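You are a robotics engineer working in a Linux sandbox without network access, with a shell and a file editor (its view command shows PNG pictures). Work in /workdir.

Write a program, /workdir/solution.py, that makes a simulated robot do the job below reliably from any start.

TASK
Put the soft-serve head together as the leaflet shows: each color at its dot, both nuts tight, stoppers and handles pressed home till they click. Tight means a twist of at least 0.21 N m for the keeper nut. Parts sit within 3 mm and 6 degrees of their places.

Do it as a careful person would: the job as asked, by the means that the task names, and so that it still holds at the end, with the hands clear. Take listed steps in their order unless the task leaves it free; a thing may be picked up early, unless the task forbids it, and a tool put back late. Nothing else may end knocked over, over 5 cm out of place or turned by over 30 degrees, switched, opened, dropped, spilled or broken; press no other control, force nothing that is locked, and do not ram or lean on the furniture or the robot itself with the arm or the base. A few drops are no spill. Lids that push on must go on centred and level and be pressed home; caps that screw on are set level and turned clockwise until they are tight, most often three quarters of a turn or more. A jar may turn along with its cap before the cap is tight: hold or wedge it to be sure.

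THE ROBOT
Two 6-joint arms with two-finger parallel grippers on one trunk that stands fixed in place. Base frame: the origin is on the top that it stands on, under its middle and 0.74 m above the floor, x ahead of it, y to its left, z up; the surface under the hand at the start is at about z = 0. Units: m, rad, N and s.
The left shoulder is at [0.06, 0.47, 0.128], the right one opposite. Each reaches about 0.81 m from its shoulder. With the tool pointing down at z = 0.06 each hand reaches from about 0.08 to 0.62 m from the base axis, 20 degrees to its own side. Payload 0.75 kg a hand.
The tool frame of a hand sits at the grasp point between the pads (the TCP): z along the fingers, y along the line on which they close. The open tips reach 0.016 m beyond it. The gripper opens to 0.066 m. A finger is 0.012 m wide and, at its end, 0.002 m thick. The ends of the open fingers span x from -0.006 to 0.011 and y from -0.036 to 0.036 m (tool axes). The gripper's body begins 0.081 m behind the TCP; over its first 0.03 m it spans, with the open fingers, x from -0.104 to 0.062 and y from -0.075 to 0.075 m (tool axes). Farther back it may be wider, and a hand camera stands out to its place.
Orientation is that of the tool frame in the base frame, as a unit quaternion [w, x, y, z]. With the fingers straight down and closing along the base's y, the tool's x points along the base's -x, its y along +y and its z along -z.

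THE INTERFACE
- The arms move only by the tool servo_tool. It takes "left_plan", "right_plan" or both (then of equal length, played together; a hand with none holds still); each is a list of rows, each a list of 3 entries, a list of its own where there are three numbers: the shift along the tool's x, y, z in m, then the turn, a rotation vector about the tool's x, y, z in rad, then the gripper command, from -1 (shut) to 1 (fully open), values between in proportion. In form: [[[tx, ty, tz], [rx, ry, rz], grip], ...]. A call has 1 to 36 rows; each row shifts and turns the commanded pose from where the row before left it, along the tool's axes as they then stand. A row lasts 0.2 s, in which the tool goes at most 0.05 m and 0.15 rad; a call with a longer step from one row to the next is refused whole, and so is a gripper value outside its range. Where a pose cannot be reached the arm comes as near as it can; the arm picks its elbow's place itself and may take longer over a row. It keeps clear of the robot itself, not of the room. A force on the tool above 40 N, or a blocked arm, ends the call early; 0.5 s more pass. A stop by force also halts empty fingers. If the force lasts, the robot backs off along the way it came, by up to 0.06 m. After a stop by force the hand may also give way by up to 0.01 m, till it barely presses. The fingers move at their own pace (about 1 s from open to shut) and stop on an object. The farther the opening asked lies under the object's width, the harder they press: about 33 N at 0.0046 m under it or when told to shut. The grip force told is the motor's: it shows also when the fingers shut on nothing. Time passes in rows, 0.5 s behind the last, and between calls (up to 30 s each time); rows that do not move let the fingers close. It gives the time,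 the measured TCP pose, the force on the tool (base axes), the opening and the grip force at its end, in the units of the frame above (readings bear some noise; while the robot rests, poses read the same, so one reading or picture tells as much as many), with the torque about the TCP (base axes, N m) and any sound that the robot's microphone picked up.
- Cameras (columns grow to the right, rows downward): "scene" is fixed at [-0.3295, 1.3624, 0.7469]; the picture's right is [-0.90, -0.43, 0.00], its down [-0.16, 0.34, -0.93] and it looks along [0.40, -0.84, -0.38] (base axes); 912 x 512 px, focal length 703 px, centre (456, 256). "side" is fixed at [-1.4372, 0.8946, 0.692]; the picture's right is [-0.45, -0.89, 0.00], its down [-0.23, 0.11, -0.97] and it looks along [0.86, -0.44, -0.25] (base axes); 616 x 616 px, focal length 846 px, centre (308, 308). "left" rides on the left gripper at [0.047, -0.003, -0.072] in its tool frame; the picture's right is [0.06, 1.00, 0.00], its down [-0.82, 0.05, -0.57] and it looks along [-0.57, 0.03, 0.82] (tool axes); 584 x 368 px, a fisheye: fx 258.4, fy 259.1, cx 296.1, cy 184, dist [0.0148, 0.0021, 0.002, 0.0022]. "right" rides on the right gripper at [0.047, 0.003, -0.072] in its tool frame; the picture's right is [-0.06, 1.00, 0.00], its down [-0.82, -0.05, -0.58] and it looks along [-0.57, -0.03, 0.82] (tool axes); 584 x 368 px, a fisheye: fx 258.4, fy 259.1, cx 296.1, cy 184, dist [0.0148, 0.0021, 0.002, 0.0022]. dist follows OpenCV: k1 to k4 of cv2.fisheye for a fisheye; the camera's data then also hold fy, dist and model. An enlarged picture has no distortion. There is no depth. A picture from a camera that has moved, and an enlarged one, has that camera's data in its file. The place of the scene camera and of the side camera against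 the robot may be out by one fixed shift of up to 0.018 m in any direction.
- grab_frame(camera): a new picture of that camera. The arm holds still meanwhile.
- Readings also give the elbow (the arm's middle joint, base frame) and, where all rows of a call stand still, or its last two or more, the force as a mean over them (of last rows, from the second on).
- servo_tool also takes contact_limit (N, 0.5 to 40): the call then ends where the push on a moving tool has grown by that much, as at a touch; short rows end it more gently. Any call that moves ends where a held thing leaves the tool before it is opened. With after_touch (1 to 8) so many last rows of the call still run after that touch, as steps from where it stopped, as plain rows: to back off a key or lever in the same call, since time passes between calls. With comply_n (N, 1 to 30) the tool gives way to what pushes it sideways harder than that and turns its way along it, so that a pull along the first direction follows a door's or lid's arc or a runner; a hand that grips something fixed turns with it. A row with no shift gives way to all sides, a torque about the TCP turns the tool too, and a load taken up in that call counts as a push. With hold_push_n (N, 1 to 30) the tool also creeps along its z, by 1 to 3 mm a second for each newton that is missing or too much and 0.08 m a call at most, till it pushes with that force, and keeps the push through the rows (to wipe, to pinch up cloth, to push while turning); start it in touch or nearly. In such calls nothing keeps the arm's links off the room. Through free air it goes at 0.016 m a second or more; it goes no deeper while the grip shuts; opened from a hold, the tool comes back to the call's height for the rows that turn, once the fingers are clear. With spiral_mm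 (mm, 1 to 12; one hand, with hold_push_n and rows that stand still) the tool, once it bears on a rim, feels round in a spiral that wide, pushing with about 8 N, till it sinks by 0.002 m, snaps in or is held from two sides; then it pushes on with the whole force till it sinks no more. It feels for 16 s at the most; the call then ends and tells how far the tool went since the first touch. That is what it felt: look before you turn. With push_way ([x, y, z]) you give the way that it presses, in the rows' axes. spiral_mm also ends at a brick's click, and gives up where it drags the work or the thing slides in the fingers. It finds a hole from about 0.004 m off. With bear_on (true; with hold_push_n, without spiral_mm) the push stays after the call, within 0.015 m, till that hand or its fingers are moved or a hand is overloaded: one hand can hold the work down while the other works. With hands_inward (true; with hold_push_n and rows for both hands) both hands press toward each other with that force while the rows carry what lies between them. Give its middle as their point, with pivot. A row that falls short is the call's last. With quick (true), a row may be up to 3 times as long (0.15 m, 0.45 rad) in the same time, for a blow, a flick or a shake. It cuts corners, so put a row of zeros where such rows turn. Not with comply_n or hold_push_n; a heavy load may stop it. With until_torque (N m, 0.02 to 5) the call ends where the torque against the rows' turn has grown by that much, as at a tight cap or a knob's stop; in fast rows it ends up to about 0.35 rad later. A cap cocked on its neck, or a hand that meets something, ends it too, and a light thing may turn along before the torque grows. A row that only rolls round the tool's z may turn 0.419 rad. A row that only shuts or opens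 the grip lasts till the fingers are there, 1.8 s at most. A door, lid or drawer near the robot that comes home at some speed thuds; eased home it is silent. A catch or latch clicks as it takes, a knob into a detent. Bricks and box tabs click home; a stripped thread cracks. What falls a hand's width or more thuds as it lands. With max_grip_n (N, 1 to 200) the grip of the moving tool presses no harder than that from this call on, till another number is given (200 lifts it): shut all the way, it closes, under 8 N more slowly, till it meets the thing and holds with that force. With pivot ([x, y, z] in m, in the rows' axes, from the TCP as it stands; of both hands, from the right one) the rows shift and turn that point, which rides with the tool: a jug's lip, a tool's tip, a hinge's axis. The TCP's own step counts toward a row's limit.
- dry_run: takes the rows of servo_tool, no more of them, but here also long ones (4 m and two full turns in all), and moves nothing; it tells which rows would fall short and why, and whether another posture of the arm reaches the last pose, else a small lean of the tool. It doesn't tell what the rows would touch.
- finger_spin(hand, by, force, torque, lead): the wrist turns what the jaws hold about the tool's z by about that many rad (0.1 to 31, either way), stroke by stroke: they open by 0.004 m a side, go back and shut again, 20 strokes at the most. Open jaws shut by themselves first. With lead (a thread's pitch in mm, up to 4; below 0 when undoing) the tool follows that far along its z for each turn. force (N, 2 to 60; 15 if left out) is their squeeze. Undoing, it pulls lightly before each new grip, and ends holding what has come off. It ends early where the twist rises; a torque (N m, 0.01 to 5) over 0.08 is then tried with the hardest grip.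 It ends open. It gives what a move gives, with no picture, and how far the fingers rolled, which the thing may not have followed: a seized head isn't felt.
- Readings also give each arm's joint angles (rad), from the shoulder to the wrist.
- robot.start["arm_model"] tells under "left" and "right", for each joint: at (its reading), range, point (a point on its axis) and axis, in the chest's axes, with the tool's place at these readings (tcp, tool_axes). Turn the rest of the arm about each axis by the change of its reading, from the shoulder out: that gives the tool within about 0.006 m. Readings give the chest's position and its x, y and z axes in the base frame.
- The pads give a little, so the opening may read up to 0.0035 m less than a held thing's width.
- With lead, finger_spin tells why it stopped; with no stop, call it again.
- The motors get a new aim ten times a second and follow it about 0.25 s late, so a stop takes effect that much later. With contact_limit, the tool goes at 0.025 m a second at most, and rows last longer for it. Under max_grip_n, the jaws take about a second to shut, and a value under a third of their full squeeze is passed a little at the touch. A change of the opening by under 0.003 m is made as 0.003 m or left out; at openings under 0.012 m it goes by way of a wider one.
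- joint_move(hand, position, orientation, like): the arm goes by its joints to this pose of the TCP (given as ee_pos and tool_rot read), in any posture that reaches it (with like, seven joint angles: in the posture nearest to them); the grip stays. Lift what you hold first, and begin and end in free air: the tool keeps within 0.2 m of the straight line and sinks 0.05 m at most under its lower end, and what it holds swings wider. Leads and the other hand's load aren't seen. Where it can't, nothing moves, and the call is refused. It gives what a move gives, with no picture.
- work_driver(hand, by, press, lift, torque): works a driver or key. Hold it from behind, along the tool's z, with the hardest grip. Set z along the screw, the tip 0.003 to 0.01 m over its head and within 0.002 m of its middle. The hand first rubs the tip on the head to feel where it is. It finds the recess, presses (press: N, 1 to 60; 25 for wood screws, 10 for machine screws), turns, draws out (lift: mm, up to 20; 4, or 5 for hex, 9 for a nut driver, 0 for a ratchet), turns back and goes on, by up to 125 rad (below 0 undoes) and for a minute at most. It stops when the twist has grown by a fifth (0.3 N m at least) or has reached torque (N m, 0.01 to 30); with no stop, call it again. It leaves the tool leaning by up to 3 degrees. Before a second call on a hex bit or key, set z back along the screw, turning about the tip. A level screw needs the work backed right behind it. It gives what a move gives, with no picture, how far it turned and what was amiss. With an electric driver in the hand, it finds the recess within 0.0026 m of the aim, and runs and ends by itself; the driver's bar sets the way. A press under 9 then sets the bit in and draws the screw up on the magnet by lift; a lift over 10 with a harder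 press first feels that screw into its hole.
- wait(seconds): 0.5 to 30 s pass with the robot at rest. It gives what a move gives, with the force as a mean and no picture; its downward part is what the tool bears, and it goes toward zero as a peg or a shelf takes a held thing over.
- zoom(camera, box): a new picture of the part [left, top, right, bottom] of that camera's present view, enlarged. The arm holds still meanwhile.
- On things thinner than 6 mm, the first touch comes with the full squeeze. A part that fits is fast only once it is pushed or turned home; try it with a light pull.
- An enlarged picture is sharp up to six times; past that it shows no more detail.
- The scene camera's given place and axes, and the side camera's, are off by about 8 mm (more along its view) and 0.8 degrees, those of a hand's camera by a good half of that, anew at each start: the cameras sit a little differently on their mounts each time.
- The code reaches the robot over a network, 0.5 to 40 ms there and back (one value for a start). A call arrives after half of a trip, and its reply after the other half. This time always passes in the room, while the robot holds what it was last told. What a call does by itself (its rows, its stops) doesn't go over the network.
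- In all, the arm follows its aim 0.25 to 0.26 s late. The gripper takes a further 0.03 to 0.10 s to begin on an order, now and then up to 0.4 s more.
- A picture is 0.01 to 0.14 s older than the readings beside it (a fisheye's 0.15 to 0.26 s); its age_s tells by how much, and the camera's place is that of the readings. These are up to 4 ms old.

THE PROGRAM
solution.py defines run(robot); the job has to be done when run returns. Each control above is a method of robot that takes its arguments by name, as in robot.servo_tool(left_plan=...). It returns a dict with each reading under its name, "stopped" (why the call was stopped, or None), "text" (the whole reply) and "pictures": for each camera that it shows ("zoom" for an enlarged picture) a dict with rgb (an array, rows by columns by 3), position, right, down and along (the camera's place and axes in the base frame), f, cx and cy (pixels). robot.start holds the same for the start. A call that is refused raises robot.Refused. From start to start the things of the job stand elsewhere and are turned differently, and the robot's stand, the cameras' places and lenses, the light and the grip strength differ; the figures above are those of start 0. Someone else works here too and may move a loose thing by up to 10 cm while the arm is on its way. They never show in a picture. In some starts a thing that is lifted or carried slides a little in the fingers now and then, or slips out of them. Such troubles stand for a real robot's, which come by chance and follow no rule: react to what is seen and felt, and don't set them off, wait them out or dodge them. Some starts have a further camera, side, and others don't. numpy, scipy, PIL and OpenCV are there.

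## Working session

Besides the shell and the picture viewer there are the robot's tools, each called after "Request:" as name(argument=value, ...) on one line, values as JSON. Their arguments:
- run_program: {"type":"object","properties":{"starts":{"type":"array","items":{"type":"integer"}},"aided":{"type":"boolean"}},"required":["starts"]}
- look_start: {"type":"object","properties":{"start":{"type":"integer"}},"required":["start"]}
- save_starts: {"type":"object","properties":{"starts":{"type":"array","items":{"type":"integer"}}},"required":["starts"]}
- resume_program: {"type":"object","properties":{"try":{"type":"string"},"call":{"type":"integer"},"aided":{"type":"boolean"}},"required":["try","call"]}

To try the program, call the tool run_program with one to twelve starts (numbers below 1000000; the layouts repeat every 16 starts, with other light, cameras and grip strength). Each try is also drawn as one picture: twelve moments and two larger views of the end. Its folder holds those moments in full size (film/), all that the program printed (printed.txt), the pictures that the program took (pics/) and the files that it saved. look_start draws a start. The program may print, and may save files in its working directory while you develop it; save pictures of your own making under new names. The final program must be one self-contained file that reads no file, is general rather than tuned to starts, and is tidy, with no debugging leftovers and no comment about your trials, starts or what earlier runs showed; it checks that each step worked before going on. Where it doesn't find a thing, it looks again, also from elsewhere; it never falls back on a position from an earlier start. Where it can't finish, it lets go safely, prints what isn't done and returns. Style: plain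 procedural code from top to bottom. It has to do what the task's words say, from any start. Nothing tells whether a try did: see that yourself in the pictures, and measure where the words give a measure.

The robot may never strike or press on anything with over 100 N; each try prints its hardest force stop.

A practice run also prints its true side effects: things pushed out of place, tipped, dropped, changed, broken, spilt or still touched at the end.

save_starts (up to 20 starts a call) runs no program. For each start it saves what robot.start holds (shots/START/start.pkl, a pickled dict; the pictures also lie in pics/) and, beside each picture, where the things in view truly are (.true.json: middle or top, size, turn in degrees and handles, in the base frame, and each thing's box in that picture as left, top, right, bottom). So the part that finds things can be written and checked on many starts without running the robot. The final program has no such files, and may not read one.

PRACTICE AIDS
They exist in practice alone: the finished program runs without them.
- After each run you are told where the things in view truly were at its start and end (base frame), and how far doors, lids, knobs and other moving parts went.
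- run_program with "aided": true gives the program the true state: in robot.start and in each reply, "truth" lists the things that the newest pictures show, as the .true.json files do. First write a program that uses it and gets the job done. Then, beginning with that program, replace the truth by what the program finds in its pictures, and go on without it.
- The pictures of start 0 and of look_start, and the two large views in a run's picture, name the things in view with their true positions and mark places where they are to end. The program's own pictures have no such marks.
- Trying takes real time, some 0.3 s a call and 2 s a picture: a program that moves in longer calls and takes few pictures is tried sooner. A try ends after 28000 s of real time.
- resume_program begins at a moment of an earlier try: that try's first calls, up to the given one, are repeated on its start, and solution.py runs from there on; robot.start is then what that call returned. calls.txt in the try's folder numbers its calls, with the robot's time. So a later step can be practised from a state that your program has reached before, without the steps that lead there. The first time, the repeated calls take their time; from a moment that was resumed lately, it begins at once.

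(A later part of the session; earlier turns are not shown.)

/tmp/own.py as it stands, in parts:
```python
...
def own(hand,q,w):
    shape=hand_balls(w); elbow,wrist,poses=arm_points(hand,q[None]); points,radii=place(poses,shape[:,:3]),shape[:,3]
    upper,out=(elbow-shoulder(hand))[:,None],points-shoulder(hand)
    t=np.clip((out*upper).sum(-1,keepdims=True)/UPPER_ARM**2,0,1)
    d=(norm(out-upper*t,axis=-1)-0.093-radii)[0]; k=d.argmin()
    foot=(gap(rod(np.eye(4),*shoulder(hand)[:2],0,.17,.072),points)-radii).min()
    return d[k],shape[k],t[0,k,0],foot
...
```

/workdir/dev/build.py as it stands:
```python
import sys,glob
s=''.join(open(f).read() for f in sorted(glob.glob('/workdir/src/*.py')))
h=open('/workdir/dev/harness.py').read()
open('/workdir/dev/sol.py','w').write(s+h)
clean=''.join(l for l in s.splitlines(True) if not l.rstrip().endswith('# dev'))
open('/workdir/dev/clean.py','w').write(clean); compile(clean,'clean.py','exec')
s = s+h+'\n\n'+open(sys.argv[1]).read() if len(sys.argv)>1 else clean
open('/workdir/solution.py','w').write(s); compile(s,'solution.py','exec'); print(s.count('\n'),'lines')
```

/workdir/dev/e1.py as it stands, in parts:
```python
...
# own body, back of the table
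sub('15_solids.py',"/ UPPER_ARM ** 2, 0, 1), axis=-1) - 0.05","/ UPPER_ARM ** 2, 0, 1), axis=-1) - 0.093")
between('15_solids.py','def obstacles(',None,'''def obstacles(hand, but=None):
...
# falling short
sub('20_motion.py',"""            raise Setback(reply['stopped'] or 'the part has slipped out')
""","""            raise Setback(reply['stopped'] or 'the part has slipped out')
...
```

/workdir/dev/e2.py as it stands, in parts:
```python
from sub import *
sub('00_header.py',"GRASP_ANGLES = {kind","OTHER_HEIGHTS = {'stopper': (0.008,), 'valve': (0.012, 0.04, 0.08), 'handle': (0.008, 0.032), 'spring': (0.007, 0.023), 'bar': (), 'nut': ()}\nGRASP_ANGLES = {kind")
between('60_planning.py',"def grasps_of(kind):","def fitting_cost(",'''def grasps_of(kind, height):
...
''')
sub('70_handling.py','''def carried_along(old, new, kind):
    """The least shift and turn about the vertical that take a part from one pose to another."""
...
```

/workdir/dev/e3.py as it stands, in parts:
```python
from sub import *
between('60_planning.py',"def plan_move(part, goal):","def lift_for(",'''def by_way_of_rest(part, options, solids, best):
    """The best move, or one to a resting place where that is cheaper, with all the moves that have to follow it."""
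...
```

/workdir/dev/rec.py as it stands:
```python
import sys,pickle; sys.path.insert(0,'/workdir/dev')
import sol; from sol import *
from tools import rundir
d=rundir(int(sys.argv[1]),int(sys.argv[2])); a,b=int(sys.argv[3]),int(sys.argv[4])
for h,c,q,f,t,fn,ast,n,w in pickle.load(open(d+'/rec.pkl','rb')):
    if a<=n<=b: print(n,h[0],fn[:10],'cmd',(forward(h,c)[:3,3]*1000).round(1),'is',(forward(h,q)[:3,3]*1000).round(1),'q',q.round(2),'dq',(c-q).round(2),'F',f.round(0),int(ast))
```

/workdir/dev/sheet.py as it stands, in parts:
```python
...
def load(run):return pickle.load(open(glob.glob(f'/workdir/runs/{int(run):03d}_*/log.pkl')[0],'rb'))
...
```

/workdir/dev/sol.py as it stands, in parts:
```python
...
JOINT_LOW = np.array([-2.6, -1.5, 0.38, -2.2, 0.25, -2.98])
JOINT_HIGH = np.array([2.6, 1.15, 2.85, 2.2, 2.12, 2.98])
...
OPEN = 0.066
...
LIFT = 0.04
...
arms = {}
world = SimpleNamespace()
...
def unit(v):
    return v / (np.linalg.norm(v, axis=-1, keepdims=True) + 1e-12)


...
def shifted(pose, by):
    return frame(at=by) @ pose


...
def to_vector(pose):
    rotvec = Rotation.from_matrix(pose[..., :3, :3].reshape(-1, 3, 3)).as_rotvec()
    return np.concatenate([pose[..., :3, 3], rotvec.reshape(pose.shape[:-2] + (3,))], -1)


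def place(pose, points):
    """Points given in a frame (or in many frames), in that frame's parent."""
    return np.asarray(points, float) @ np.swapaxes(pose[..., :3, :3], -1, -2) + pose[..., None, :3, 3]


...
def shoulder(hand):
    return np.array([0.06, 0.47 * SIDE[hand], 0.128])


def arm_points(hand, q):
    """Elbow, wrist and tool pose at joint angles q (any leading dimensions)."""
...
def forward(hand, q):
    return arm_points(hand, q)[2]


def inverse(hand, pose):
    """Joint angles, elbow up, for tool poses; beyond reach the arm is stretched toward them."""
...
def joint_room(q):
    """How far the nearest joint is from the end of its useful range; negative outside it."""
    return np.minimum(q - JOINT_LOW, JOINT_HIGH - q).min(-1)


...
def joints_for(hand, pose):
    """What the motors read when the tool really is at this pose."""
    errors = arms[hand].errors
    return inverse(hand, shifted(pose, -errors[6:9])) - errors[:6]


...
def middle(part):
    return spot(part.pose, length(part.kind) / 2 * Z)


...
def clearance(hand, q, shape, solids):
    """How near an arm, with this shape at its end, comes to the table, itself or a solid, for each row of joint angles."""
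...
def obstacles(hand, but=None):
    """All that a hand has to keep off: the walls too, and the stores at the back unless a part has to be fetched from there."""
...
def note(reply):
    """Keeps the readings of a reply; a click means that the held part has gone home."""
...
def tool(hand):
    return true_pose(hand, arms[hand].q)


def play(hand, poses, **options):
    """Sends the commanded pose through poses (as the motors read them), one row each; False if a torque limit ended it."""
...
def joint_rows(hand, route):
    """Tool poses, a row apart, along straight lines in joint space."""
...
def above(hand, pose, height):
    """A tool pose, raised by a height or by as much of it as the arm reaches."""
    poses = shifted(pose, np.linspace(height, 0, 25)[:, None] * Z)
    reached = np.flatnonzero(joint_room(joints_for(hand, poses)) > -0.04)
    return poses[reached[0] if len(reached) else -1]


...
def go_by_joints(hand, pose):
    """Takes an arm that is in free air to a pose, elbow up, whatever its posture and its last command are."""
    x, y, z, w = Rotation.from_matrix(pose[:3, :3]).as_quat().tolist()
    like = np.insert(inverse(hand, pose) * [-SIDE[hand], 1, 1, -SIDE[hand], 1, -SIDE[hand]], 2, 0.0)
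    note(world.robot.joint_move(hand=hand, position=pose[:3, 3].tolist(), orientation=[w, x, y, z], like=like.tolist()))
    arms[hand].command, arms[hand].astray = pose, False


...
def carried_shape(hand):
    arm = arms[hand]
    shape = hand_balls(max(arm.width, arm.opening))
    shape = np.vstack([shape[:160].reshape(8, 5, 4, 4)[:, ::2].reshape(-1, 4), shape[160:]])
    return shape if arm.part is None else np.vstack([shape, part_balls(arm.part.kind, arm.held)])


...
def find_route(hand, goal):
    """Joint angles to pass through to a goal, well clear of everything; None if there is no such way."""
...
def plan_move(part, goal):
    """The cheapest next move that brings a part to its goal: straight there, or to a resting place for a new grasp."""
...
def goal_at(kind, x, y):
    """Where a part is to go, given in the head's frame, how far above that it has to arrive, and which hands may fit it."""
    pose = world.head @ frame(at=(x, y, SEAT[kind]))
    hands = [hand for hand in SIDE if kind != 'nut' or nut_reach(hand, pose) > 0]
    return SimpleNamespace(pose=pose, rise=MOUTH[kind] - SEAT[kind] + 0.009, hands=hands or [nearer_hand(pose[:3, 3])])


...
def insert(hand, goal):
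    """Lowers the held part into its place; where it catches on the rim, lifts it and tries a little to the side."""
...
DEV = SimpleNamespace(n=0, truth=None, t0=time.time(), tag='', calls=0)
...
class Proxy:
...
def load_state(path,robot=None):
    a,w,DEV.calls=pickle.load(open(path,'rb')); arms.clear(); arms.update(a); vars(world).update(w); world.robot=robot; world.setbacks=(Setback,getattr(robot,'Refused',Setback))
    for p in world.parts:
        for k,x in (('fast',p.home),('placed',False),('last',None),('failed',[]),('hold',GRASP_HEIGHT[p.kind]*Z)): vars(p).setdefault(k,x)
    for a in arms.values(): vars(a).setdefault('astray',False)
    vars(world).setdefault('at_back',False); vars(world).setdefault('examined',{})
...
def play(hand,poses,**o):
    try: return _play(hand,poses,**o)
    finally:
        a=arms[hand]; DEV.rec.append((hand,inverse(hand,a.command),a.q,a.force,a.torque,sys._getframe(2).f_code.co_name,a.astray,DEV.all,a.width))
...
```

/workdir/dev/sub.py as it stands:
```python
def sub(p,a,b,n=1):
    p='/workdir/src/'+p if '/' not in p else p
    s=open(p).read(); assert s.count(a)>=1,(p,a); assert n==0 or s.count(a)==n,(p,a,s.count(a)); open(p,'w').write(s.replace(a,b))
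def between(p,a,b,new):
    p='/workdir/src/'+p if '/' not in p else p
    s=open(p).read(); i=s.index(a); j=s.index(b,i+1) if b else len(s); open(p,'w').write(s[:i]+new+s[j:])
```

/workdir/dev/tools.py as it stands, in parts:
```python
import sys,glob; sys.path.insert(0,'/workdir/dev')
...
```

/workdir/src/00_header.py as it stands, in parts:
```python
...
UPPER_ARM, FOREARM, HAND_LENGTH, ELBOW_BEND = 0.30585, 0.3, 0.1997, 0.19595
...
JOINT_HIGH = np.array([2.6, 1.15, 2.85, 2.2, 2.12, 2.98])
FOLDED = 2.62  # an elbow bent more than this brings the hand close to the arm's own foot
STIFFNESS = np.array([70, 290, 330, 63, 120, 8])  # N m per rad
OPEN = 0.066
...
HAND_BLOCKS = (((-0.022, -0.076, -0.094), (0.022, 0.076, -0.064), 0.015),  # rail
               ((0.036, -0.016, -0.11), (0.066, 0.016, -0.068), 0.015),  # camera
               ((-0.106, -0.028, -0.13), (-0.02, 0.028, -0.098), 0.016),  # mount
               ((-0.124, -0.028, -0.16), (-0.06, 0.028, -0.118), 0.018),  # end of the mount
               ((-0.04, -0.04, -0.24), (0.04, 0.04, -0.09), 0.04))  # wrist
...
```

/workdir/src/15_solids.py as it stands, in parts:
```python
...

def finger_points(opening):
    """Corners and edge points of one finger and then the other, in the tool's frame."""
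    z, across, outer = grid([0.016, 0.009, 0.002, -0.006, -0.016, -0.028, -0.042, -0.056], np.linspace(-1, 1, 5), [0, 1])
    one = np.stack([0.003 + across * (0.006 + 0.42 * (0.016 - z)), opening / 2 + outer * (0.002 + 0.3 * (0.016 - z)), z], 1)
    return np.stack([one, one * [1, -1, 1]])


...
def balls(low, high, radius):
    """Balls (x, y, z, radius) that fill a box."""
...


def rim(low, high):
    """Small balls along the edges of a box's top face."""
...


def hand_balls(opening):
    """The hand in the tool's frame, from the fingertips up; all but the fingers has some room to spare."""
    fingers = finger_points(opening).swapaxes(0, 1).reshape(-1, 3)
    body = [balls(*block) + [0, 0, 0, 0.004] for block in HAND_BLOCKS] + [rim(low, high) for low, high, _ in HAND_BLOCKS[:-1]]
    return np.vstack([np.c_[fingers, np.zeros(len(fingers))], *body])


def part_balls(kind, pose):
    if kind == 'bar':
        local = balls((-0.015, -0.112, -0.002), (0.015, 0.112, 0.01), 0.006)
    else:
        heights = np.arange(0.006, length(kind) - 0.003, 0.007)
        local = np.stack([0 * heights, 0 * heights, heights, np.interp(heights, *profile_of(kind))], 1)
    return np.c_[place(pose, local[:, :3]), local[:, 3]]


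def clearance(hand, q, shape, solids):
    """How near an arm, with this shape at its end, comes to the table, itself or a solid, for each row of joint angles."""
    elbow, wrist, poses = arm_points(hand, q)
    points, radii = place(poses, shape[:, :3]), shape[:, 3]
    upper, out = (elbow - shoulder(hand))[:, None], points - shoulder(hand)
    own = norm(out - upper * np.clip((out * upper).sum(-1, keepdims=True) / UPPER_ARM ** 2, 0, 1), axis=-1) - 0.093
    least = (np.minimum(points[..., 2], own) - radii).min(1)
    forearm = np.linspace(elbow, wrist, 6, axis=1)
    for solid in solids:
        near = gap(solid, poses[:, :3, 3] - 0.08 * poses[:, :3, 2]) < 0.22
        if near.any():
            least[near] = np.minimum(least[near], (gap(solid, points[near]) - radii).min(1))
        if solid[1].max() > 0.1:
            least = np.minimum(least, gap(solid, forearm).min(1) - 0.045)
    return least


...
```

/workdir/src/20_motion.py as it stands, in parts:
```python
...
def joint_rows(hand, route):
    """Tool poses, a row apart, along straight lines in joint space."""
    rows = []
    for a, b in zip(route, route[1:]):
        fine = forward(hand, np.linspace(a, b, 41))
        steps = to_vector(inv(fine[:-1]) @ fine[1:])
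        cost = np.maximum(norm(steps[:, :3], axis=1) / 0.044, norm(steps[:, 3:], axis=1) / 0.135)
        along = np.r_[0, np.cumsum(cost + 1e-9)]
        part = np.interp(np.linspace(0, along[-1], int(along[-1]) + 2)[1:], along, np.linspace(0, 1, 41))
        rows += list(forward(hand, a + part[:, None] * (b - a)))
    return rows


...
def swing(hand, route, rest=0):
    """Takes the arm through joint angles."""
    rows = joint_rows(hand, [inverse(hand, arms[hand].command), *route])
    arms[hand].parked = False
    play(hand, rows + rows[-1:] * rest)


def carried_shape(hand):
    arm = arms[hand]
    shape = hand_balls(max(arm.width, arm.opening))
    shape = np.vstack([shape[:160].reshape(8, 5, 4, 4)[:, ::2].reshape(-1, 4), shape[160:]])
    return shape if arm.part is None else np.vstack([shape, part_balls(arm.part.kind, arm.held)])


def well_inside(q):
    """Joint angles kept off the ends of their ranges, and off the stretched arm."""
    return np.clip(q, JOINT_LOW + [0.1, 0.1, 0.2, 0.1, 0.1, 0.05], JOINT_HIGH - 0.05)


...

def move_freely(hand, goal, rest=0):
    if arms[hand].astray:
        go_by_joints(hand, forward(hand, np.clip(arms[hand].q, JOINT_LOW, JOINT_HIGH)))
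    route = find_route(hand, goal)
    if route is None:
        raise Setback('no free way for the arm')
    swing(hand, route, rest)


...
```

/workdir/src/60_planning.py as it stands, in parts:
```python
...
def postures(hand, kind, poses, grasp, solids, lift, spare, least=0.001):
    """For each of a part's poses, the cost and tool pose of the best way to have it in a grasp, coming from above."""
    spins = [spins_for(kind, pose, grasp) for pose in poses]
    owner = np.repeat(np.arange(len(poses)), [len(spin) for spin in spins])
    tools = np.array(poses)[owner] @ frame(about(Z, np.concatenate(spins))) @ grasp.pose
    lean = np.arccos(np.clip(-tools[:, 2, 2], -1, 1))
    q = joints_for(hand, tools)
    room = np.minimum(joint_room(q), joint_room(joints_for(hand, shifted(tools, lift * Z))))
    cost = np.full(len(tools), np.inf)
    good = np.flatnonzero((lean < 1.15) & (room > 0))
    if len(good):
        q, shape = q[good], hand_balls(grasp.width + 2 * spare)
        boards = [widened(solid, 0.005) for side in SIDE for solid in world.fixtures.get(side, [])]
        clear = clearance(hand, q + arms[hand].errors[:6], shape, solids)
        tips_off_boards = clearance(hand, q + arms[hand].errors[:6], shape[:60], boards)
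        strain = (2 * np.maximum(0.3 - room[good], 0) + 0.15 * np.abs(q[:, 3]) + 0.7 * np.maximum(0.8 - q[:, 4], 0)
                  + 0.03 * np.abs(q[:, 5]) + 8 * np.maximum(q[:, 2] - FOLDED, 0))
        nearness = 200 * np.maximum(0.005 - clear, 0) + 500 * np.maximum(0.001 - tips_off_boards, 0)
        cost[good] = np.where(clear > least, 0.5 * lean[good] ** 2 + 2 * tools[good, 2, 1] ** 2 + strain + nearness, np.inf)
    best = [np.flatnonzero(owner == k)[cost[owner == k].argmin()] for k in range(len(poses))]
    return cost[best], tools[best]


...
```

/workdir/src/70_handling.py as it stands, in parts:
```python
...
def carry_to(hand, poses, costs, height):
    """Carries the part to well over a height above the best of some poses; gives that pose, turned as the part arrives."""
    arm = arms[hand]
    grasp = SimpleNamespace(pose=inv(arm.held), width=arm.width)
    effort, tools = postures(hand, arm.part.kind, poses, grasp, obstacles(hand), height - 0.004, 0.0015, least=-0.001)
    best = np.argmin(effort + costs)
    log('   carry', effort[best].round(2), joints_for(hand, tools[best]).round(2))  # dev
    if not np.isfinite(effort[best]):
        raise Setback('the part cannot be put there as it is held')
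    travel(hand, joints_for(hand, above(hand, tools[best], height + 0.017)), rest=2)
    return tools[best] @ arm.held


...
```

```bash
cd /workdir/dev; python3 rec.py 26 92 583 593 | cut -c1-200; sed -n '586,593p' ../runs/026_start92/calls.txt; echo; python3 rec.py 26 111 420 427 | cut -c1-200; grep -n "call 423" ../runs/026_start111/log.txt | head -1 | cut -c200-600
```

```text
583 r tighten cmd [329.4  -7.9 175.1] is [327.4  -6.3 175.3] q [ 1.03  0.75  0.6   0.05  1.82 -1.67] dq [-0.   -0.    0.01 -0.   -0.    0.08] F [-0.  1. -1.] 1
584 r tighten cmd [329.4  -7.9 175.1] is [327.4  -6.1 175.3] q [ 1.03  0.75  0.6   0.05  1.82 -1.63] dq [-0.   -0.    0.01 -0.   -0.    0.08] F [2. 2. 1.] 1
585 r tighten cmd [329.4  -7.9 175.1] is [327.4  -6.2 175.2] q [ 1.03  0.74  0.61  0.05  1.81 -1.63] dq [-0.    0.   -0.   -0.01  0.    0.02] F [2. 7. 8.] 1
586 r let_go cmd [329.4  -7.9 175.1] is [328.8  -8.  175.2] q [ 1.03  0.74  0.61  0.05  1.81 -1.64] dq [ 0.    0.   -0.01 -0.    0.    0.03] F [-0. -1.  1.] 1
587 r rise cmd [329.7  -8.3 200. ] is [329.1  -8.8 203.8] q [ 1.03  0.82  0.35  0.05  1.98 -1.64] dq [ 0.    0.    0.01 -0.   -0.01  0.02] F [-3. -5. -2.] 1
590 r move_freel cmd [323.3 -18.3 178.9] is [323.3 -18.3 178.9] q [ 1.03  0.7   0.67  0.05  1.82 -1.64] dq [0. 0. 0. 0. 0. 0.] F [-2. -4. -4.] 1
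591 r free_hands cmd [323.3 -18.3 178.9] is [322.2 -19.6 178.5] q [ 1.03  0.7   0.67  0.05  1.83 -1.64] dq [-0.    0.   -0.    0.   -0.01 -0.  ] F [ 1.  1. -0.] 1
592 r rise cmd [323.8 -18.8 212.1] is [322.7 -20.5 215.3] q [ 1.03  0.81  0.34  0.05  2.05 -1.64] dq [-0.   -0.01  0.02  0.   -0.02 -0.  ] F [-3. -4. -2.] 1
586 983.6 s servo_tool
587 985.1 s servo_tool
588 985.2 s zoom
589 987.1 s joint_move
590 988.6 s servo_tool
591 989.5 s servo_tool
592 991.1 s servo_tool
593 993.3 s joint_move

421 l move_freel cmd [366.6  82.  234.3] is [365.8  79.9 216.9] q [-0.68  0.3   1.33 -0.6   1.32 -0.58] dq [ 0.01 -0.03 -0.01 -0.01 -0.    0.01] F [ 4. -3.  1.] 0
423 l move_freel cmd [204.1 395.5  72.2] is [204.1 395.5  72.2] q [-0.11 -0.29  2.5  -0.31  1.27  2.36] dq [0. 0. 0. 0. 0. 0.] F [-3.  0. -1.] 1
424 l free_hands cmd [204.1 395.5  72.2] is [204.8 395.4  72. ] q [-0.11 -0.28  2.5  -0.31  1.27  2.36] dq [ 0. -0.  0.  0.  0. -0.] F [-2.  0. -0.] 1
425 l rise cmd [204.1 395.8 122.1] is [204.9 394.8 120.5] q [-0.12 -0.38  2.39 -0.3   1.47  2.29] dq [ 0.   -0.01  0.    0.    0.   -0.  ] F [ 0. -0. -2.] 1
427 l move_freel cmd [194.8 405.5  62.9] is [193.9 406.5  62.7] q [-0.44 -0.32  2.52  0.    1.22 -0.06] dq [-0. -0. -0. -0. -0. -0.] F [0. 0. 1.] 0
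): the arm was blocked (arm near the robot's body); the commanded pose is now the measured one
```

```bash
cd /workdir/dev; cat > /tmp/r92.py <<'EOF'
import sys,pickle,glob; sys.path.insert(0,'/workdir/dev')
import sol; from sol import *
sol.log=lambda *a:None
load_state('../runs/026_start92/state10.pkl',SimpleNamespace(Refused=KeyError))
a=arms['right']; print('q',a.q.round(3),'true',tool('right')[:3,3].round(4),'read',a.read[:3,3].round(4),a.opening,a.width,'err',a.errors[:9].round(3))
part=[p for p in world.parts if p.kind=='nut' and not p.home][0]
goal=goal_at('nut',0,-.098); m=plan_move(part,goal); a.opening=min(m.grasp.width+.022,OPEN)
P=forward('right',np.clip(a.q,JOINT_LOW,JOINT_HIGH)); print('resync to',P[:3,3].round(4)); a.command=P; a.q=inverse('right',P)
g=joints_for('right',above('right',m.tool,LIFT)); r=find_route('right',g); print(np.round(r,2))
rows=joint_rows('right',[a.q,*r]); q=inverse('right',np.array(rows))
c=clearance('right',q+a.errors[:6],carried_shape('right'),obstacles('right'))
for k in range(6): print((rows[k][:3,3]*1000).round(1),q[k].round(2),round(c[k]*1000,1))
print([(p.kind,(middle(p)*1000).round()) for p in world.parts if p.home])
EOF
python3 /tmp/r92.py
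```

```text
q [ 1.026  0.824  0.352  0.048  1.983 -1.639] true [ 0.3251 -0.0026  0.2038] read [ 0.3291 -0.0088  0.2038] 0.037599999999999995 0.0371 err [ 0.026 -0.003  0.    -0.046 -0.021 -0.03  -0.001  0.    -0.001]
resync to [ 0.3278 -0.0109  0.1963]
[[ 1.02  0.48  0.91  0.05  1.8  -1.65]
 [ 0.09 -0.55  2.11  0.03  1.62 -0.1 ]
 [ 0.09 -0.32  2.47  0.03  1.03 -0.12]]
[315.5 -32.1 212.5] [ 1.03  0.64  0.67  0.05  1.88 -1.64] 23.4
[301.1 -56.8 220. ] [ 1.02  0.48  0.91  0.05  1.8  -1.65] 32.4
[314.1 -79.7 227.6] [ 0.98  0.43  0.97  0.04  1.79 -1.57] 34.9
[ 325.1 -103.4  234.5] [ 0.93  0.38  1.03  0.04  1.78 -1.49] 45.8
[ 334.1 -127.5  240.6] [ 0.88  0.32  1.1   0.04  1.77 -1.41] 48.0
[ 341.1 -152.   245.9] [ 0.83  0.27  1.16  0.04  1.76 -1.32] 53.6
[('bar', array([328., -98., 144.])), ('valve', array([328., -54., 113.])), ('valve', array([ 328., -102.,  113.])), ('valve', array([ 327., -149.,  114.])), ('stopper', array([ 376., -160.,  101.])), ('stopper', array([376., -36., 100.])), ('nut', array([328.,  -1., 161.])), ('spring', array([326., -52., 128.])), ('spring', array([ 329., -148.,  126.])), ('spring', array([329., -98., 126.]))]
```

```bash
cd /workdir/dev; cat > /tmp/r111.py <<'EOF'
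exec(open('/tmp/own.py').read().split('for d,a,b')[0])
sol.log=lambda *a:None
load_state('../runs/026_start111/state7.pkl',SimpleNamespace(Refused=KeyError))
a=arms['left']; part=[p for p in world.parts if p.kind=='spring' and not p.home][0]
m=plan_move(part,goal_at('spring',0,.048)); a.opening=min(m.grasp.width+.022,OPEN)
for h in (0,.02,.04): q=joints_for('left',shifted(m.tool,h*Z)); print(h,q.round(2),own('left',q,a.opening))
r=find_route('left',q); rows=joint_rows('left',[inverse('left',a.command),*r]); print(np.round(r,2),len(rows))
for k,P in enumerate(rows):
    q=inverse('left',P); o=own('left',q,a.opening)
    if k>12: print(k+1,(P[:3,3]*1000).round(),q.round(2),round(o[0]*1000),o[1].round(3),round(o[2],2),round(o[3]*1000))
EOF
python3 /tmp/r111.py
```

```text
0 [-0.08 -0.17  2.61 -0.32  1.08  2.61] (np.float64(0.0018788831807817364), array([-0.022, -0.076, -0.064,  0.002]), np.float64(0.0), np.float64(0.016590661924652597))
0.02 [-0.08 -0.25  2.58 -0.3   1.17  2.57] (np.float64(-0.003265465153149306), array([-0.022, -0.076, -0.064,  0.002]), np.float64(0.0), np.float64(0.01661267431439524))
0.04 [-0.08 -0.31  2.55 -0.29  1.26  2.54] (np.float64(-0.004183604402238498), array([-0.022, -0.076, -0.064,  0.002]), np.float64(0.0), np.float64(0.016635883445454233))
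[[-0.08 -0.31  2.55 -0.29  1.26  2.54]] 19
14 [276. 348. 105.] [-0.23 -0.16  2.23 -0.37  1.28  1.74] 79 [ 0.022 -0.076 -0.064  0.002] 0.15 102
15 [260. 362.  96.] [-0.2  -0.19  2.3  -0.35  1.28  1.9 ] 65 [ 0.    -0.076 -0.064  0.002] 0.13 86
16 [244. 375.  88.] [-0.17 -0.22  2.36 -0.34  1.27  2.06] 46 [-0.022 -0.076 -0.064  0.002] 0.11 66
17 [227. 386.  80.] [-0.14 -0.25  2.42 -0.32  1.27  2.23] 27 [-0.022 -0.076 -0.064  0.002] 0.06 47
18 [209. 397.  72.] [-0.11 -0.28  2.49 -0.31  1.27  2.38] 10 [-0.022 -0.076 -0.064  0.002] 0.02 30
19 [190. 406.  65.] [-0.08 -0.31  2.55 -0.29  1.26  2.54] -4 [-0.022 -0.076 -0.064  0.002] 0.0 17
```

```bash
cd /workdir; cat dev/res.py; cat > exp/dip.py <<'EOF'
def run(robot):
    load_state('/workdir/runs/026_start92/state10.pkl', Proxy(robot)); note(robot.start)
    a = arms['right']; print('before', a.read[:3, 3], a.q.round(3))
    P = forward('right', np.clip(a.q, JOINT_LOW, JOINT_HIGH)); go_by_joints('right', P)
    print('asked', P[:3, 3], 'after joint_move', a.read[:3, 3], a.q.round(3), a.force)
    play('right', [a.command]); print('at rest', a.read[:3, 3], a.q.round(3), a.force)
EOF
python3 dev/build.py exp/dip.py
```

```text
"""usage: res.py RUN START K  -> builds solution.py that resumes at checkpoint K of that run; prints the call to resume from"""
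import sys,glob,re,subprocess
d=glob.glob(f'/workdir/runs/{int(sys.argv[1]):03d}_start{sys.argv[2]}')[0]; k=sys.argv[3]; n=sys.argv[4] if len(sys.argv)>4 else 14
open('/workdir/exp/resume.py','w').write(f'''
def _resume(robot):
    load_state('{d}/state{k}.pkl',robot)
    world.clicked=False; DEV.all=0
    for a in arms.values(): a.astray=getattr(a,'astray',False)
    for p in world.parts: p.placed=getattr(p,'placed',False); p.last=getattr(p,'last',None)
    done=sum(p.home for p in world.parts)
    try:
        for kind,colour,(x,y) in list_steps(['brown','blue','yellow'])[done:done+{n}]:
            DEV.checkpoint(); carry_out(kind,colour,x,y)
    except (Setback, robot.Refused) as e: log('Stopped',e)
    withdraw()
_run=_resume
''')
subprocess.run(['python3','/workdir/dev/build.py','/workdir/exp/resume.py'])
print(d.split('/')[-1],[l.strip() for l in open(d+'/log.txt') if f'checkpoint {k} ' in l])
2153 lines
```

Request:
resume_program(try="026_start92", call=588, aided=true)

```text
start 92: the program ran to its end; ended at 987 s after 2 calls; force stops 0; side effects: none; picture: runs/027_start92/film.png
truly, at the start (base frame, m): chocolate draw valve middle [0.457, 0.112, 0.072], turned -88.0 degrees; return spring middle [0.362, 0.278, 0.011], turned -179.0 degrees; twist draw valve middle [0.453, 0.224, 0.072], turned -88.0 degrees; return spring middle [0.155, 0.039, 0.015], turned -78.0 degrees; vanilla draw valve middle [0.455, 0.168, 0.072], turned -88.0 degrees; return spring middle [0.241, 0.113, 0.015], turned -2.0 degrees; keeper bar middle [0.246, -0.038, 0.018], turned -98.0 degrees; chocolate draw handle middle [0.435, -0.388, 0.017], turned -51.0 degrees; twist draw handle middle [0.502, -0.51, 0.012], turned -71.0 degrees; vanilla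 draw handle middle [0.446, -0.263, 0.012], turned 62.0 degrees; prime stopper middle [0.247, -0.282, 0.012], turned 82.0 degrees; keeper nut middle [0.355, -0.375, 0.018], turned -16.0 degrees; prime stopper middle [0.279, -0.328, 0.017], turned 169.0 degrees; keeper nut middle [0.265, -0.449, 0.018], turned -107.0 degrees; handle board middle [0.343, -0.361, 0.015], turned -89.0 degrees; bar rest middle [0.246, -0.038, 0.007], turned -98.0 degrees
truly, at the end (base frame, m): chocolate draw valve middle [0.33, -0.053, 0.114], turned -107.0 degrees; return spring middle [0.329, -0.053, 0.127], turned -67.0 degrees; twist draw valve middle [0.33, -0.1, 0.114], turned -20.0 degrees; return spring middle [0.33, -0.148, 0.127], turned -130.0 degrees; vanilla draw valve middle [0.33, -0.148, 0.114], turned -66.0 degrees; return spring middle [0.331, -0.099, 0.127], turned -50.0 degrees; keeper bar middle [0.33, -0.099, 0.146], turned -90.0 degrees; chocolate draw handle middle [0.435, -0.388, 0.017], turned -51.0 degrees; twist draw handle middle [0.502, -0.51, 0.012], turned -71.0 degrees; vanilla draw handle middle [0.446, -0.263, 0.012], turned 62.0 degrees; prime stopper middle [0.378, -0.038, 0.1], turned -25.0 degrees; keeper nut middle [0.33, -0.002, 0.16], turned 52.0 degrees; prime stopper middle [0.378, -0.162, 0.1], turned -53.0 degrees; keeper nut middle [0.265, -0.449, 0.018], turned -107.0 degrees; bar rest middle [0.246, -0.038, 0.007], turned -98.0 degrees; valve board middle [0.412, 0.167, 0.014], turned -88.0 degrees
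before [ 0.3294 -0.0088  0.2037] [ 1.026  0.827  0.348  0.048  1.985 -1.641]
asked [ 0.3279 -0.0112  0.195 ] after joint_move [ 0.3278 -0.011   0.1872] [ 1.025  0.829  0.404  0.05   1.974 -1.64 ] [1.3 2.8 1. ]
at rest [ 0.3275 -0.0114  0.1872] [ 1.026  0.838  0.386  0.048  1.988 -1.641] [-2.7  -4.21 -1.77]
```

```bash
cd /workdir; cat > /tmp/t4.py <<'EOF'
from sub import sub, between
sub('00_header.py',"FOLDED = 2.62  # an elbow bent more than this brings the hand close to the arm's own foot\n","")
sub('60_planning.py',""" + 8 * np.maximum(q[:, 2] - FOLDED, 0))
""",""")
""")
between('15_solids.py',"def clearance(","    forearm = ",'''def off_upper_arm(hand, elbow, points):
    """How far points are outside the room that the robot keeps free round its shoulder and upper arm."""
    upper, out = (elbow - shoulder(hand))[:, None], points - shoulder(hand)
    return norm(out - upper * np.clip((out * upper).sum(-1, keepdims=True) / UPPER_ARM ** 2, 0, 1), axis=-1) - 0.093


def own_clearance(hand, q, shape):
    elbow, _, poses = arm_points(hand, q)
    return (off_upper_arm(hand, elbow, place(poses, shape[:, :3])) - shape[:, 3]).min(1)


def clearance(hand, q, shape, solids):
    """How near an arm, with this shape at its end, comes to the table, itself or a solid, for each row of joint angles."""
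    elbow, wrist, poses = arm_points(hand, q)
    points, radii = place(poses, shape[:, :3]), shape[:, 3]
    least = (np.minimum(points[..., 2], off_upper_arm(hand, elbow, points)) - radii).min(1)
''')
sub('60_planning.py',"""    q = joints_for(hand, tools)
    room = np.minimum(joint_room(q), joint_room(joints_for(hand, shifted(tools, lift * Z))))
""","""    q, lifted = joints_for(hand, tools), joints_for(hand, shifted(tools, lift * Z))
    room = np.minimum(joint_room(q), joint_room(lifted))
""")
sub('60_planning.py',"""        nearness = 200 * np.maximum(0.005 - clear, 0) + 500 * np.maximum(0.001 - tips_off_boards, 0)
""","""        nearness = (200 * np.maximum(0.005 - clear, 0) + 500 * np.maximum(0.001 - tips_off_boards, 0)
                    + 150 * np.maximum(0.014 - own_clearance(hand, lifted[good], shape[160:]), 0))
""")
sub('20_motion.py',"""        fine = forward(hand, np.linspace(a, b, 41))
        steps = to_vector(inv(fine[:-1]) @ fine[1:])
        cost = np.maximum(norm(steps[:, :3], axis=1) / 0.044, norm(steps[:, 3:], axis=1) / 0.135)
""","""        fine = forward(hand, np.linspace(a, b, 41))
        steps = to_vector(inv(fine[:-1]) @ fine[1:])
        cost = np.maximum(norm(steps[:, :3], axis=1) / 0.044, norm(steps[:, 3:], axis=1) / 0.135)
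        cost = np.maximum(cost, np.max(np.abs(b - a)[1:3] / [0.1, 0.14]) / 40)
""")
sub('20_motion.py',"""def move_freely(hand, goal, rest=0):
    if arms[hand].astray:
        go_by_joints(hand, forward(hand, np.clip(arms[hand].q, JOINT_LOW, JOINT_HIGH)))
""",'''def renew_command(hand):
    """Gives an arm whose last command is in doubt a new one: a little higher and, at the end of its reach, nearer."""
    pose = arms[hand].read
    inward = unit((shoulder(hand) - pose[:3, 3]) * [1, 1, 0])
    q = inverse(hand, shifted(pose, 0.02 * Z + np.arange(0, 0.03, 0.002)[:, None] * inward))
    go_by_joints(hand, forward(hand, np.clip(q[np.minimum(joint_room(q), 0).argmax()], JOINT_LOW, JOINT_HIGH)))


def move_freely(hand, goal, rest=0):
    if arms[hand].astray:
        renew_command(hand)
''')
# named slices of the hand's shape
sub('15_solids.py',"def hand_balls(opening):","def hand_balls(opening):")
EOF
PYTHONPATH=dev python3 /tmp/t4.py; grep -n "160\|:60\]" src/*.py | cut -c1-170; python3 dev/build.py; python3 dev/lint.py | grep -v "shadow y"; python3 dev/res.py 26 92 10 1
```

```text
src/20_motion.py:119:    shape = np.vstack([shape[:160].reshape(8, 5, 4, 4)[:, ::2].reshape(-1, 4), shape[160:]])
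src/60_planning.py:57:        tips_off_boards = clearance(hand, q + arms[hand].errors[:6], shape[:60], boards)
src/60_planning.py:61:                    + 150 * np.maximum(0.014 - own_clearance(hand, lifted[good], shape[160:]), 0))
2035 lines
unused globals []
unused head_outline {'view', 'pose'}
unused bar_outline {'view', 'pose'}
unused template {'_yaw'}
long []
leftovers []
2178 lines
026_start92 ['-- checkpoint 10 after robot call 588']
```

Request:
resume_program(try="026_start92", call=588, aided=true)

```text
start 92: the program ran to its end; ended at 1172 s after 87 calls; force stops 0; side effects: none; picture: runs/028_start92/film.png
truly, at the start (base frame, m): chocolate draw valve middle [0.457, 0.112, 0.072], turned -88.0 degrees; return spring middle [0.362, 0.278, 0.011], turned -179.0 degrees; twist draw valve middle [0.453, 0.224, 0.072], turned -88.0 degrees; return spring middle [0.155, 0.039, 0.015], turned -78.0 degrees; vanilla draw valve middle [0.455, 0.168, 0.072], turned -88.0 degrees; return spring middle [0.241, 0.113, 0.015], turned -2.0 degrees; keeper bar middle [0.246, -0.038, 0.018], turned -98.0 degrees; chocolate draw handle middle [0.435, -0.388, 0.017], turned -51.0 degrees; twist draw handle middle [0.502, -0.51, 0.012], turned -71.0 degrees; vanilla draw handle middle [0.446, -0.263, 0.012], turned 62.0 degrees; prime stopper middle [0.247, -0.282, 0.012], turned 82.0 degrees; keeper nut middle [0.355, -0.375, 0.018], turned -16.0 degrees; prime stopper middle [0.279, -0.328, 0.017], turned 169.0 degrees; keeper nut middle [0.265, -0.449, 0.018], turned -107.0 degrees; handle board middle [0.343, -0.361, 0.015], turned -89.0 degrees; bar rest middle [0.246, -0.038, 0.007], turned -98.0 degrees
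truly, at the end (base frame, m): chocolate draw valve middle [0.33, -0.053, 0.114], turned -107.0 degrees; return spring middle [0.329, -0.053, 0.127], turned -67.0 degrees; twist draw valve middle [0.33, -0.1, 0.114], turned -20.0 degrees; vanilla draw valve middle [0.33, -0.148, 0.114], turned -66.0 degrees; return spring middle [0.331, -0.099, 0.127], turned -50.0 degrees; keeper bar middle [0.33, -0.099, 0.146], turned -90.0 degrees; chocolate draw handle middle [0.435, -0.388, 0.017], turned -51.0 degrees; twist draw handle middle [0.502, -0.51, 0.012], turned -71.0 degrees; vanilla draw handle middle [0.446, -0.263, 0.012], turned 62.0 degrees; prime stopper middle [0.378, -0.038, 0.1], turned -25.0 degrees; keeper nut middle [0.33, -0.002, 0.16], turned 52.0 degrees; prime stopper middle [0.378, -0.162, 0.1], turned -53.0 degrees; keeper nut middle [0.33, -0.198, 0.16], turned -87.0 degrees; handle board middle [0.343, -0.361, 0.015], turned -89.0 degrees
```

```bash
cd /workdir; python3 dev/build.py >/dev/null; cd dev; cat > /tmp/sag.py <<'EOF'
import sys,pickle,glob; sys.path.insert(0,'/workdir/dev')
import sol; from sol import *
R=[]
for f in glob.glob('../runs/02[46]_start*/rec.pkl'):
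    for h,c,q,ff,t,fn,ast,n,w in pickle.load(open(f,'rb')):
        if fn=='move_freely' and not ast:
            a,b=forward(h,c)[:3,3],forward(h,q)[:3,3]; R.append([norm((a-shoulder(h))[:2]),*(b-a)*1000,*(c-q)])
R=np.array(R); print(len(R))
for lo,hi in ((0,.25),(.25,.35),(.35,.42),(.42,.5),(.5,.58),(.58,.8)):
    m=(R[:,0]>=lo)&(R[:,0]<hi); print(lo,hi,m.sum(),'dz',np.percentile(R[m,3],[0,2,25,50,75,98,100]).round(1),'horiz',np.percentile(norm(R[m,1:3],axis=1),[50,98,100]).round(1),'dq1',np.percentile(R[m,5],[2,50,98]).round(3),'dq2',np.percentile(R[m,6],[2,50,98]).round(3))
EOF
python3 /tmp/sag.py
```

```text
2543
0 0.25 561 dz [-10.4  -8.4  -4.5  -2.9  -1.9   1.4   5.2] horiz [ 3.3  9.1 13.3] dq1 [-0.029 -0.011  0.006] dq2 [-0.027 -0.002  0.019]
0.25 0.35 489 dz [-12.9  -9.8  -6.   -4.6  -3.1   1.5   5.4] horiz [2.4 6.8 8.9] dq1 [-0.029 -0.01   0.006] dq2 [-0.023 -0.003  0.017]
0.35 0.42 609 dz [-15.3 -12.7  -8.3  -6.1  -4.3   0.3   1.8] horiz [ 2.5  7.8 11.1] dq1 [-0.033 -0.007  0.008] dq2 [-0.032 -0.009  0.013]
0.42 0.5 548 dz [-21.1 -18.   -9.9  -7.4  -5.9  -2.    0.7] horiz [ 2.8  8.4 10.2] dq1 [-0.046 -0.007  0.011] dq2 [-0.046 -0.011  0.03 ]
0.5 0.58 248 dz [-28.3 -23.3 -10.5  -8.6  -7.   -1.8   0.8] horiz [ 2.8  8.7 14.3] dq1 [-0.049 -0.007  0.026] dq2 [-0.084 -0.014  0.067]
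0.58 0.8 88 dz [-28.6 -23.3 -12.7 -11.   -9.2  -4.4  -2.9] horiz [ 3.1  8.2 11.2] dq1 [-0.057 -0.008  0.022] dq2 [-0.085 -0.015  0.077]
```

```bash
cd /workdir/dev; cat > /tmp/sag.py <<'EOF'
import sys,pickle,glob; sys.path.insert(0,'/workdir/dev')
import sol; from sol import *
from collections import defaultdict
D=defaultdict(list)
for f in glob.glob('../runs/02[46]_start*/rec.pkl'):
    R=pickle.load(open(f,'rb'))
    for (h,c,q,ff,t,fn,ast,n,w),nx in zip(R,R[1:]):
        if fn=='move_freely' and not ast:
            a,b=forward(h,c)[:3,3],forward(h,q)[:3,3]; D[nx[5]+('/high' if a[2]>.13 else '/low')].append((round((b-a)[2]*1000,1),f[8:20],n,round(norm((a-shoulder(h))[:2]),2)))
for k,v in D.items(): print(k,len(v),np.percentile([x[0] for x in v],[0,5,50,95,100]).round(1),[(float(x[0]),*x[1:3],float(x[3])) for x in sorted(v)[:3]])
EOF
python3 /tmp/sag.py
```

```text
learn_arm/high 24 [-10.4  -9.3  -7.   -3.1  -3.1] [(-10.4, '026_start94/', 19, 0.21), (-9.3, '024_start79/', 19, 0.21), (-9.0, '026_start93/', 19, 0.21)]
move_freely/high 1655 [-23.1 -11.9  -5.6  -1.1   3.3] [(-23.1, '026_start111', 419, 0.52), (-21.1, '024_start75/', 491, 0.45), (-20.8, '026_start92/', 129, 0.55)]
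lower_onto/low 418 [-22.2 -11.   -3.6   1.3   5.4] [(-22.2, '024_start78/', 358, 0.58), (-21.6, '024_start76/', 389, 0.61), (-21.4, '024_start65/', 909, 0.55)]
lower_onto/high 409 [-28.6 -18.2  -9.2  -2.1   0.7] [(-28.6, '026_start111', 740, 0.58), (-28.3, '026_start94/', 359, 0.54), (-27.5, '024_start75/', 382, 0.56)]
move_freely/low 4 [-4.9 -4.8 -4.2 -3.4 -3.3] [(-4.9, '026_start95/', 173, 0.36), (-4.4, '026_start114', 156, 0.41), (-3.9, '024_start72/', 192, 0.36)]
free_hands/low 9 [-11.2 -10.4  -5.4   0.3   1.6] [(-11.2, '024_start67/', 187, 0.59), (-9.3, '024_start72/', 524, 0.55), (-7.2, '026_start97/', 523, 0.51)]
```

```bash
cd /workdir; cat > /tmp/t5.py <<'EOF'
from sub import sub, between
sub('00_header.py',"STIFFNESS = ","SAG = np.array([0, 0.009, 0.01, 0, 0, 0])  # how far the joints give way under the arm's weight\nSTIFFNESS = ")
sub('20_motion.py','''    """Takes the arm through joint angles."""
    rows = joint_rows(hand, [inverse(hand, arms[hand].command), *route])''','''    """Takes the arm through joint angles, allowing for its sag."""
    rows = joint_rows(hand, [inverse(hand, arms[hand].command), *(route - SAG)])''')
sub('70_handling.py',"height + 0.017)","height + 0.022)")
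sub('15_solids.py',"def finger_points(opening):","def finger_points(opening, count=5):")
sub('15_solids.py',"np.linspace(-1, 1, 5), [0, 1])","np.linspace(-1, 1, count), [0, 1])")
between('15_solids.py',"def hand_balls(","def part_balls",'''def finger_balls(opening, count=5):
    points = finger_points(opening, count).reshape(-1, 3)
    return np.c_[points, np.zeros(len(points))]


def body_balls():
    """The hand behind its fingers, in the tool's frame and with some room to spare."""
    return np.vstack([balls(*block) + [0, 0, 0, 0.004] for block in HAND_BLOCKS]
                     + [rim(low, high) for low, high, _ in HAND_BLOCKS[:-1]])


''')
between('20_motion.py',"    shape = hand_balls(max(","\n\ndef well_inside","""    held = [] if arm.part is None else [part_balls(arm.part.kind, arm.held)]
    return np.vstack([finger_balls(max(arm.width, arm.opening), 3), body_balls(), *held])
""")
sub('60_planning.py',"q, shape = q[good], hand_balls(grasp.width + 2 * spare)","q, fingers, body = q[good], finger_balls(grasp.width + 2 * spare), body_balls()")
sub('60_planning.py',"q + arms[hand].errors[:6], shape, solids)","q + arms[hand].errors[:6], np.vstack([fingers, body]), solids)")
sub('60_planning.py',"shape[:60], boards)","fingers[fingers[:, 2] > 0], boards)")
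sub('60_planning.py',"lifted[good], shape[160:])","lifted[good], body)")
EOF
PYTHONPATH=dev python3 /tmp/t5.py; python3 dev/build.py; python3 dev/lint.py | grep -v "shadow y"; grep -n "swing(" src/*.py | cut -c1-120; grep -ln hand_balls dev/*.py exp/*.py; cd dev; (python3 ksim.py "[(26,98),(26,111),(26,92)]" | cut -c1-330) & (python3 ksim.py "[(23,48),(23,63),(26,97)]" | cut -c1-330); wait
```

```text
2039 lines
unused globals []
unused head_outline {'view', 'pose'}
unused bar_outline {'view', 'pose'}
unused template {'_yaw'}
long []
leftovers []
src/20_motion.py:109:def swing(hand, route, rest=0):
src/20_motion.py:190:    swing(hand, route, rest)
src/30_camera.py:220:            swing(hand, [q[usable[0]]], rest=2)
dev/coll.py
dev/final_v1.py
dev/t2.py
dev/t3.py
dev/tbar.py
dev/tgrasp.py
== 98 [0.275 0.05  0.003] []
   STO r90/0:2.9>(0.32,-0.50) r45/45:2.1 | r45/45:2.4 VAL l15/15:0.1 | l15/15:0.1 | l15/15:0.1 SPR l0/1:0.2 | l0/1:0.1 | l-15/14:0.6 BAR l20/20:0.5 NUT r0/1:0.9>(0.10,-0.10,up) l0/0:0.4 | r0/0:0.2 HAN r35/35:0.5 | r45/42:0.9 | r52/35:1.0 cpu 111 clear 9
== 111 [0.333 0.001 0.004] []
   STO r90/0:3.5>(0.08,-0.13) l60/30:2.3 | r0/1:0.3 VAL l25/25:0.3 | l15/15:0.1 | l15/15:0.1 SPR r15/16:0.2 | l60/30:1.5 | l-30/30:0.8 BAR l0/16:1.7 NUT r0/3:0.8>(0.14,0.00,up) l0/0:0.2 | r0/3:0.2 HAN r45/42:1.1 | r15/15:0.1 | r45/42:1.1 cpu 85 clear 12
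== 92 [ 0.328 -0.1    0.005] []
   STO r60/41:2.3 | r999/26:4.8>(0.15,-0.30) r60/30:1.7 VAL l45/45:1.2 | l35/35:0.7 | l25/25:0.2 SPR r0/1:0.1 | r15/15:0.3 | l52/39:1.6 BAR r20/25:2.8 NUT r0/3:0.6 | r0/1:0.1 HAN r90/10:1.7>(0.07,-0.16) r45/42:1.0 | r60/28:1.8 | r90/2:2.4>(0.11,-0.06) r60/27:1.2 cpu 106 clear 4
== 48 [ 0.333 -0.001 -0.002] []
   STO r90/0:3.0>(0.09,-0.28) r45/45:2.1 | r52/38:2.9 VAL l25/25:0.3 | l15/15:0.1 | l15/15:0.1 SPR l25/24:0.5 | l15/15:0.3 | l0/1:0.1 BAR r27/27:0.8 NUT r0/0:0.8>(0.12,0.04,up) l0/0:0.2 | r0/2:0.2 HAN r60/27:1.6 | r-90/3:1.9>(0.35,-0.48) r45/42:0.9 | r110/23:2.0>(0.07,0.10) l45/42:1.1 cpu 156 clear 9
== 63 [0.332 0.    0.003] []
   STO r52/38:2.7 | r0/1:0.2 VAL l25/25:0.3 | l15/15:0.1 | l15/15:0.1 SPR r15/17:0.2 | l52/35:1.3 | l-15/14:0.8 BAR l0/16:1.7 NUT r0/3:0.8>(0.14,0.00,up) l0/0:0.2 | r0/3:0.2 HAN r45/42:1.1 | r15/15:0.1 | r45/42:1.1 cpu 69 clear 16
== 97 [ 0.334  0.099 -0.004] []
   STO l-90/9:3.5>(0.40,0.49) l60/30:2.0 | r60/30:2.3 VAL l15/15:0.1 | l15/15:0.1 | l15/15:0.1 SPR l15/15:1.1 | l0/1:0.1 | l0/1:0.1 BAR l0/1:0.2 NUT r0/2:0.8>(0.16,-0.04,up) l0/0:0.2 | r15/13:0.9 HAN r-90/3:1.5>(0.17,-0.15) r45/42:1.0 | r90/3:1.4>(0.31,-0.48) r45/42:0.8 | r-90/28:4.1>(0.37,-0.44) r45/42:0.9 cpu 150 clear 12
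```

```bash
cd /workdir; python3 dev/build.py; python3 dev/lint.py | tail -2; rm -rf src_bak10; cp -r src src_bak10; cp solution.py dev/final_v2.py; grep -c "DEV\|# dev" solution.py; ls runs | tail -2
```

```text
2039 lines
long []
leftovers []
0
027_start92
028_start92
```

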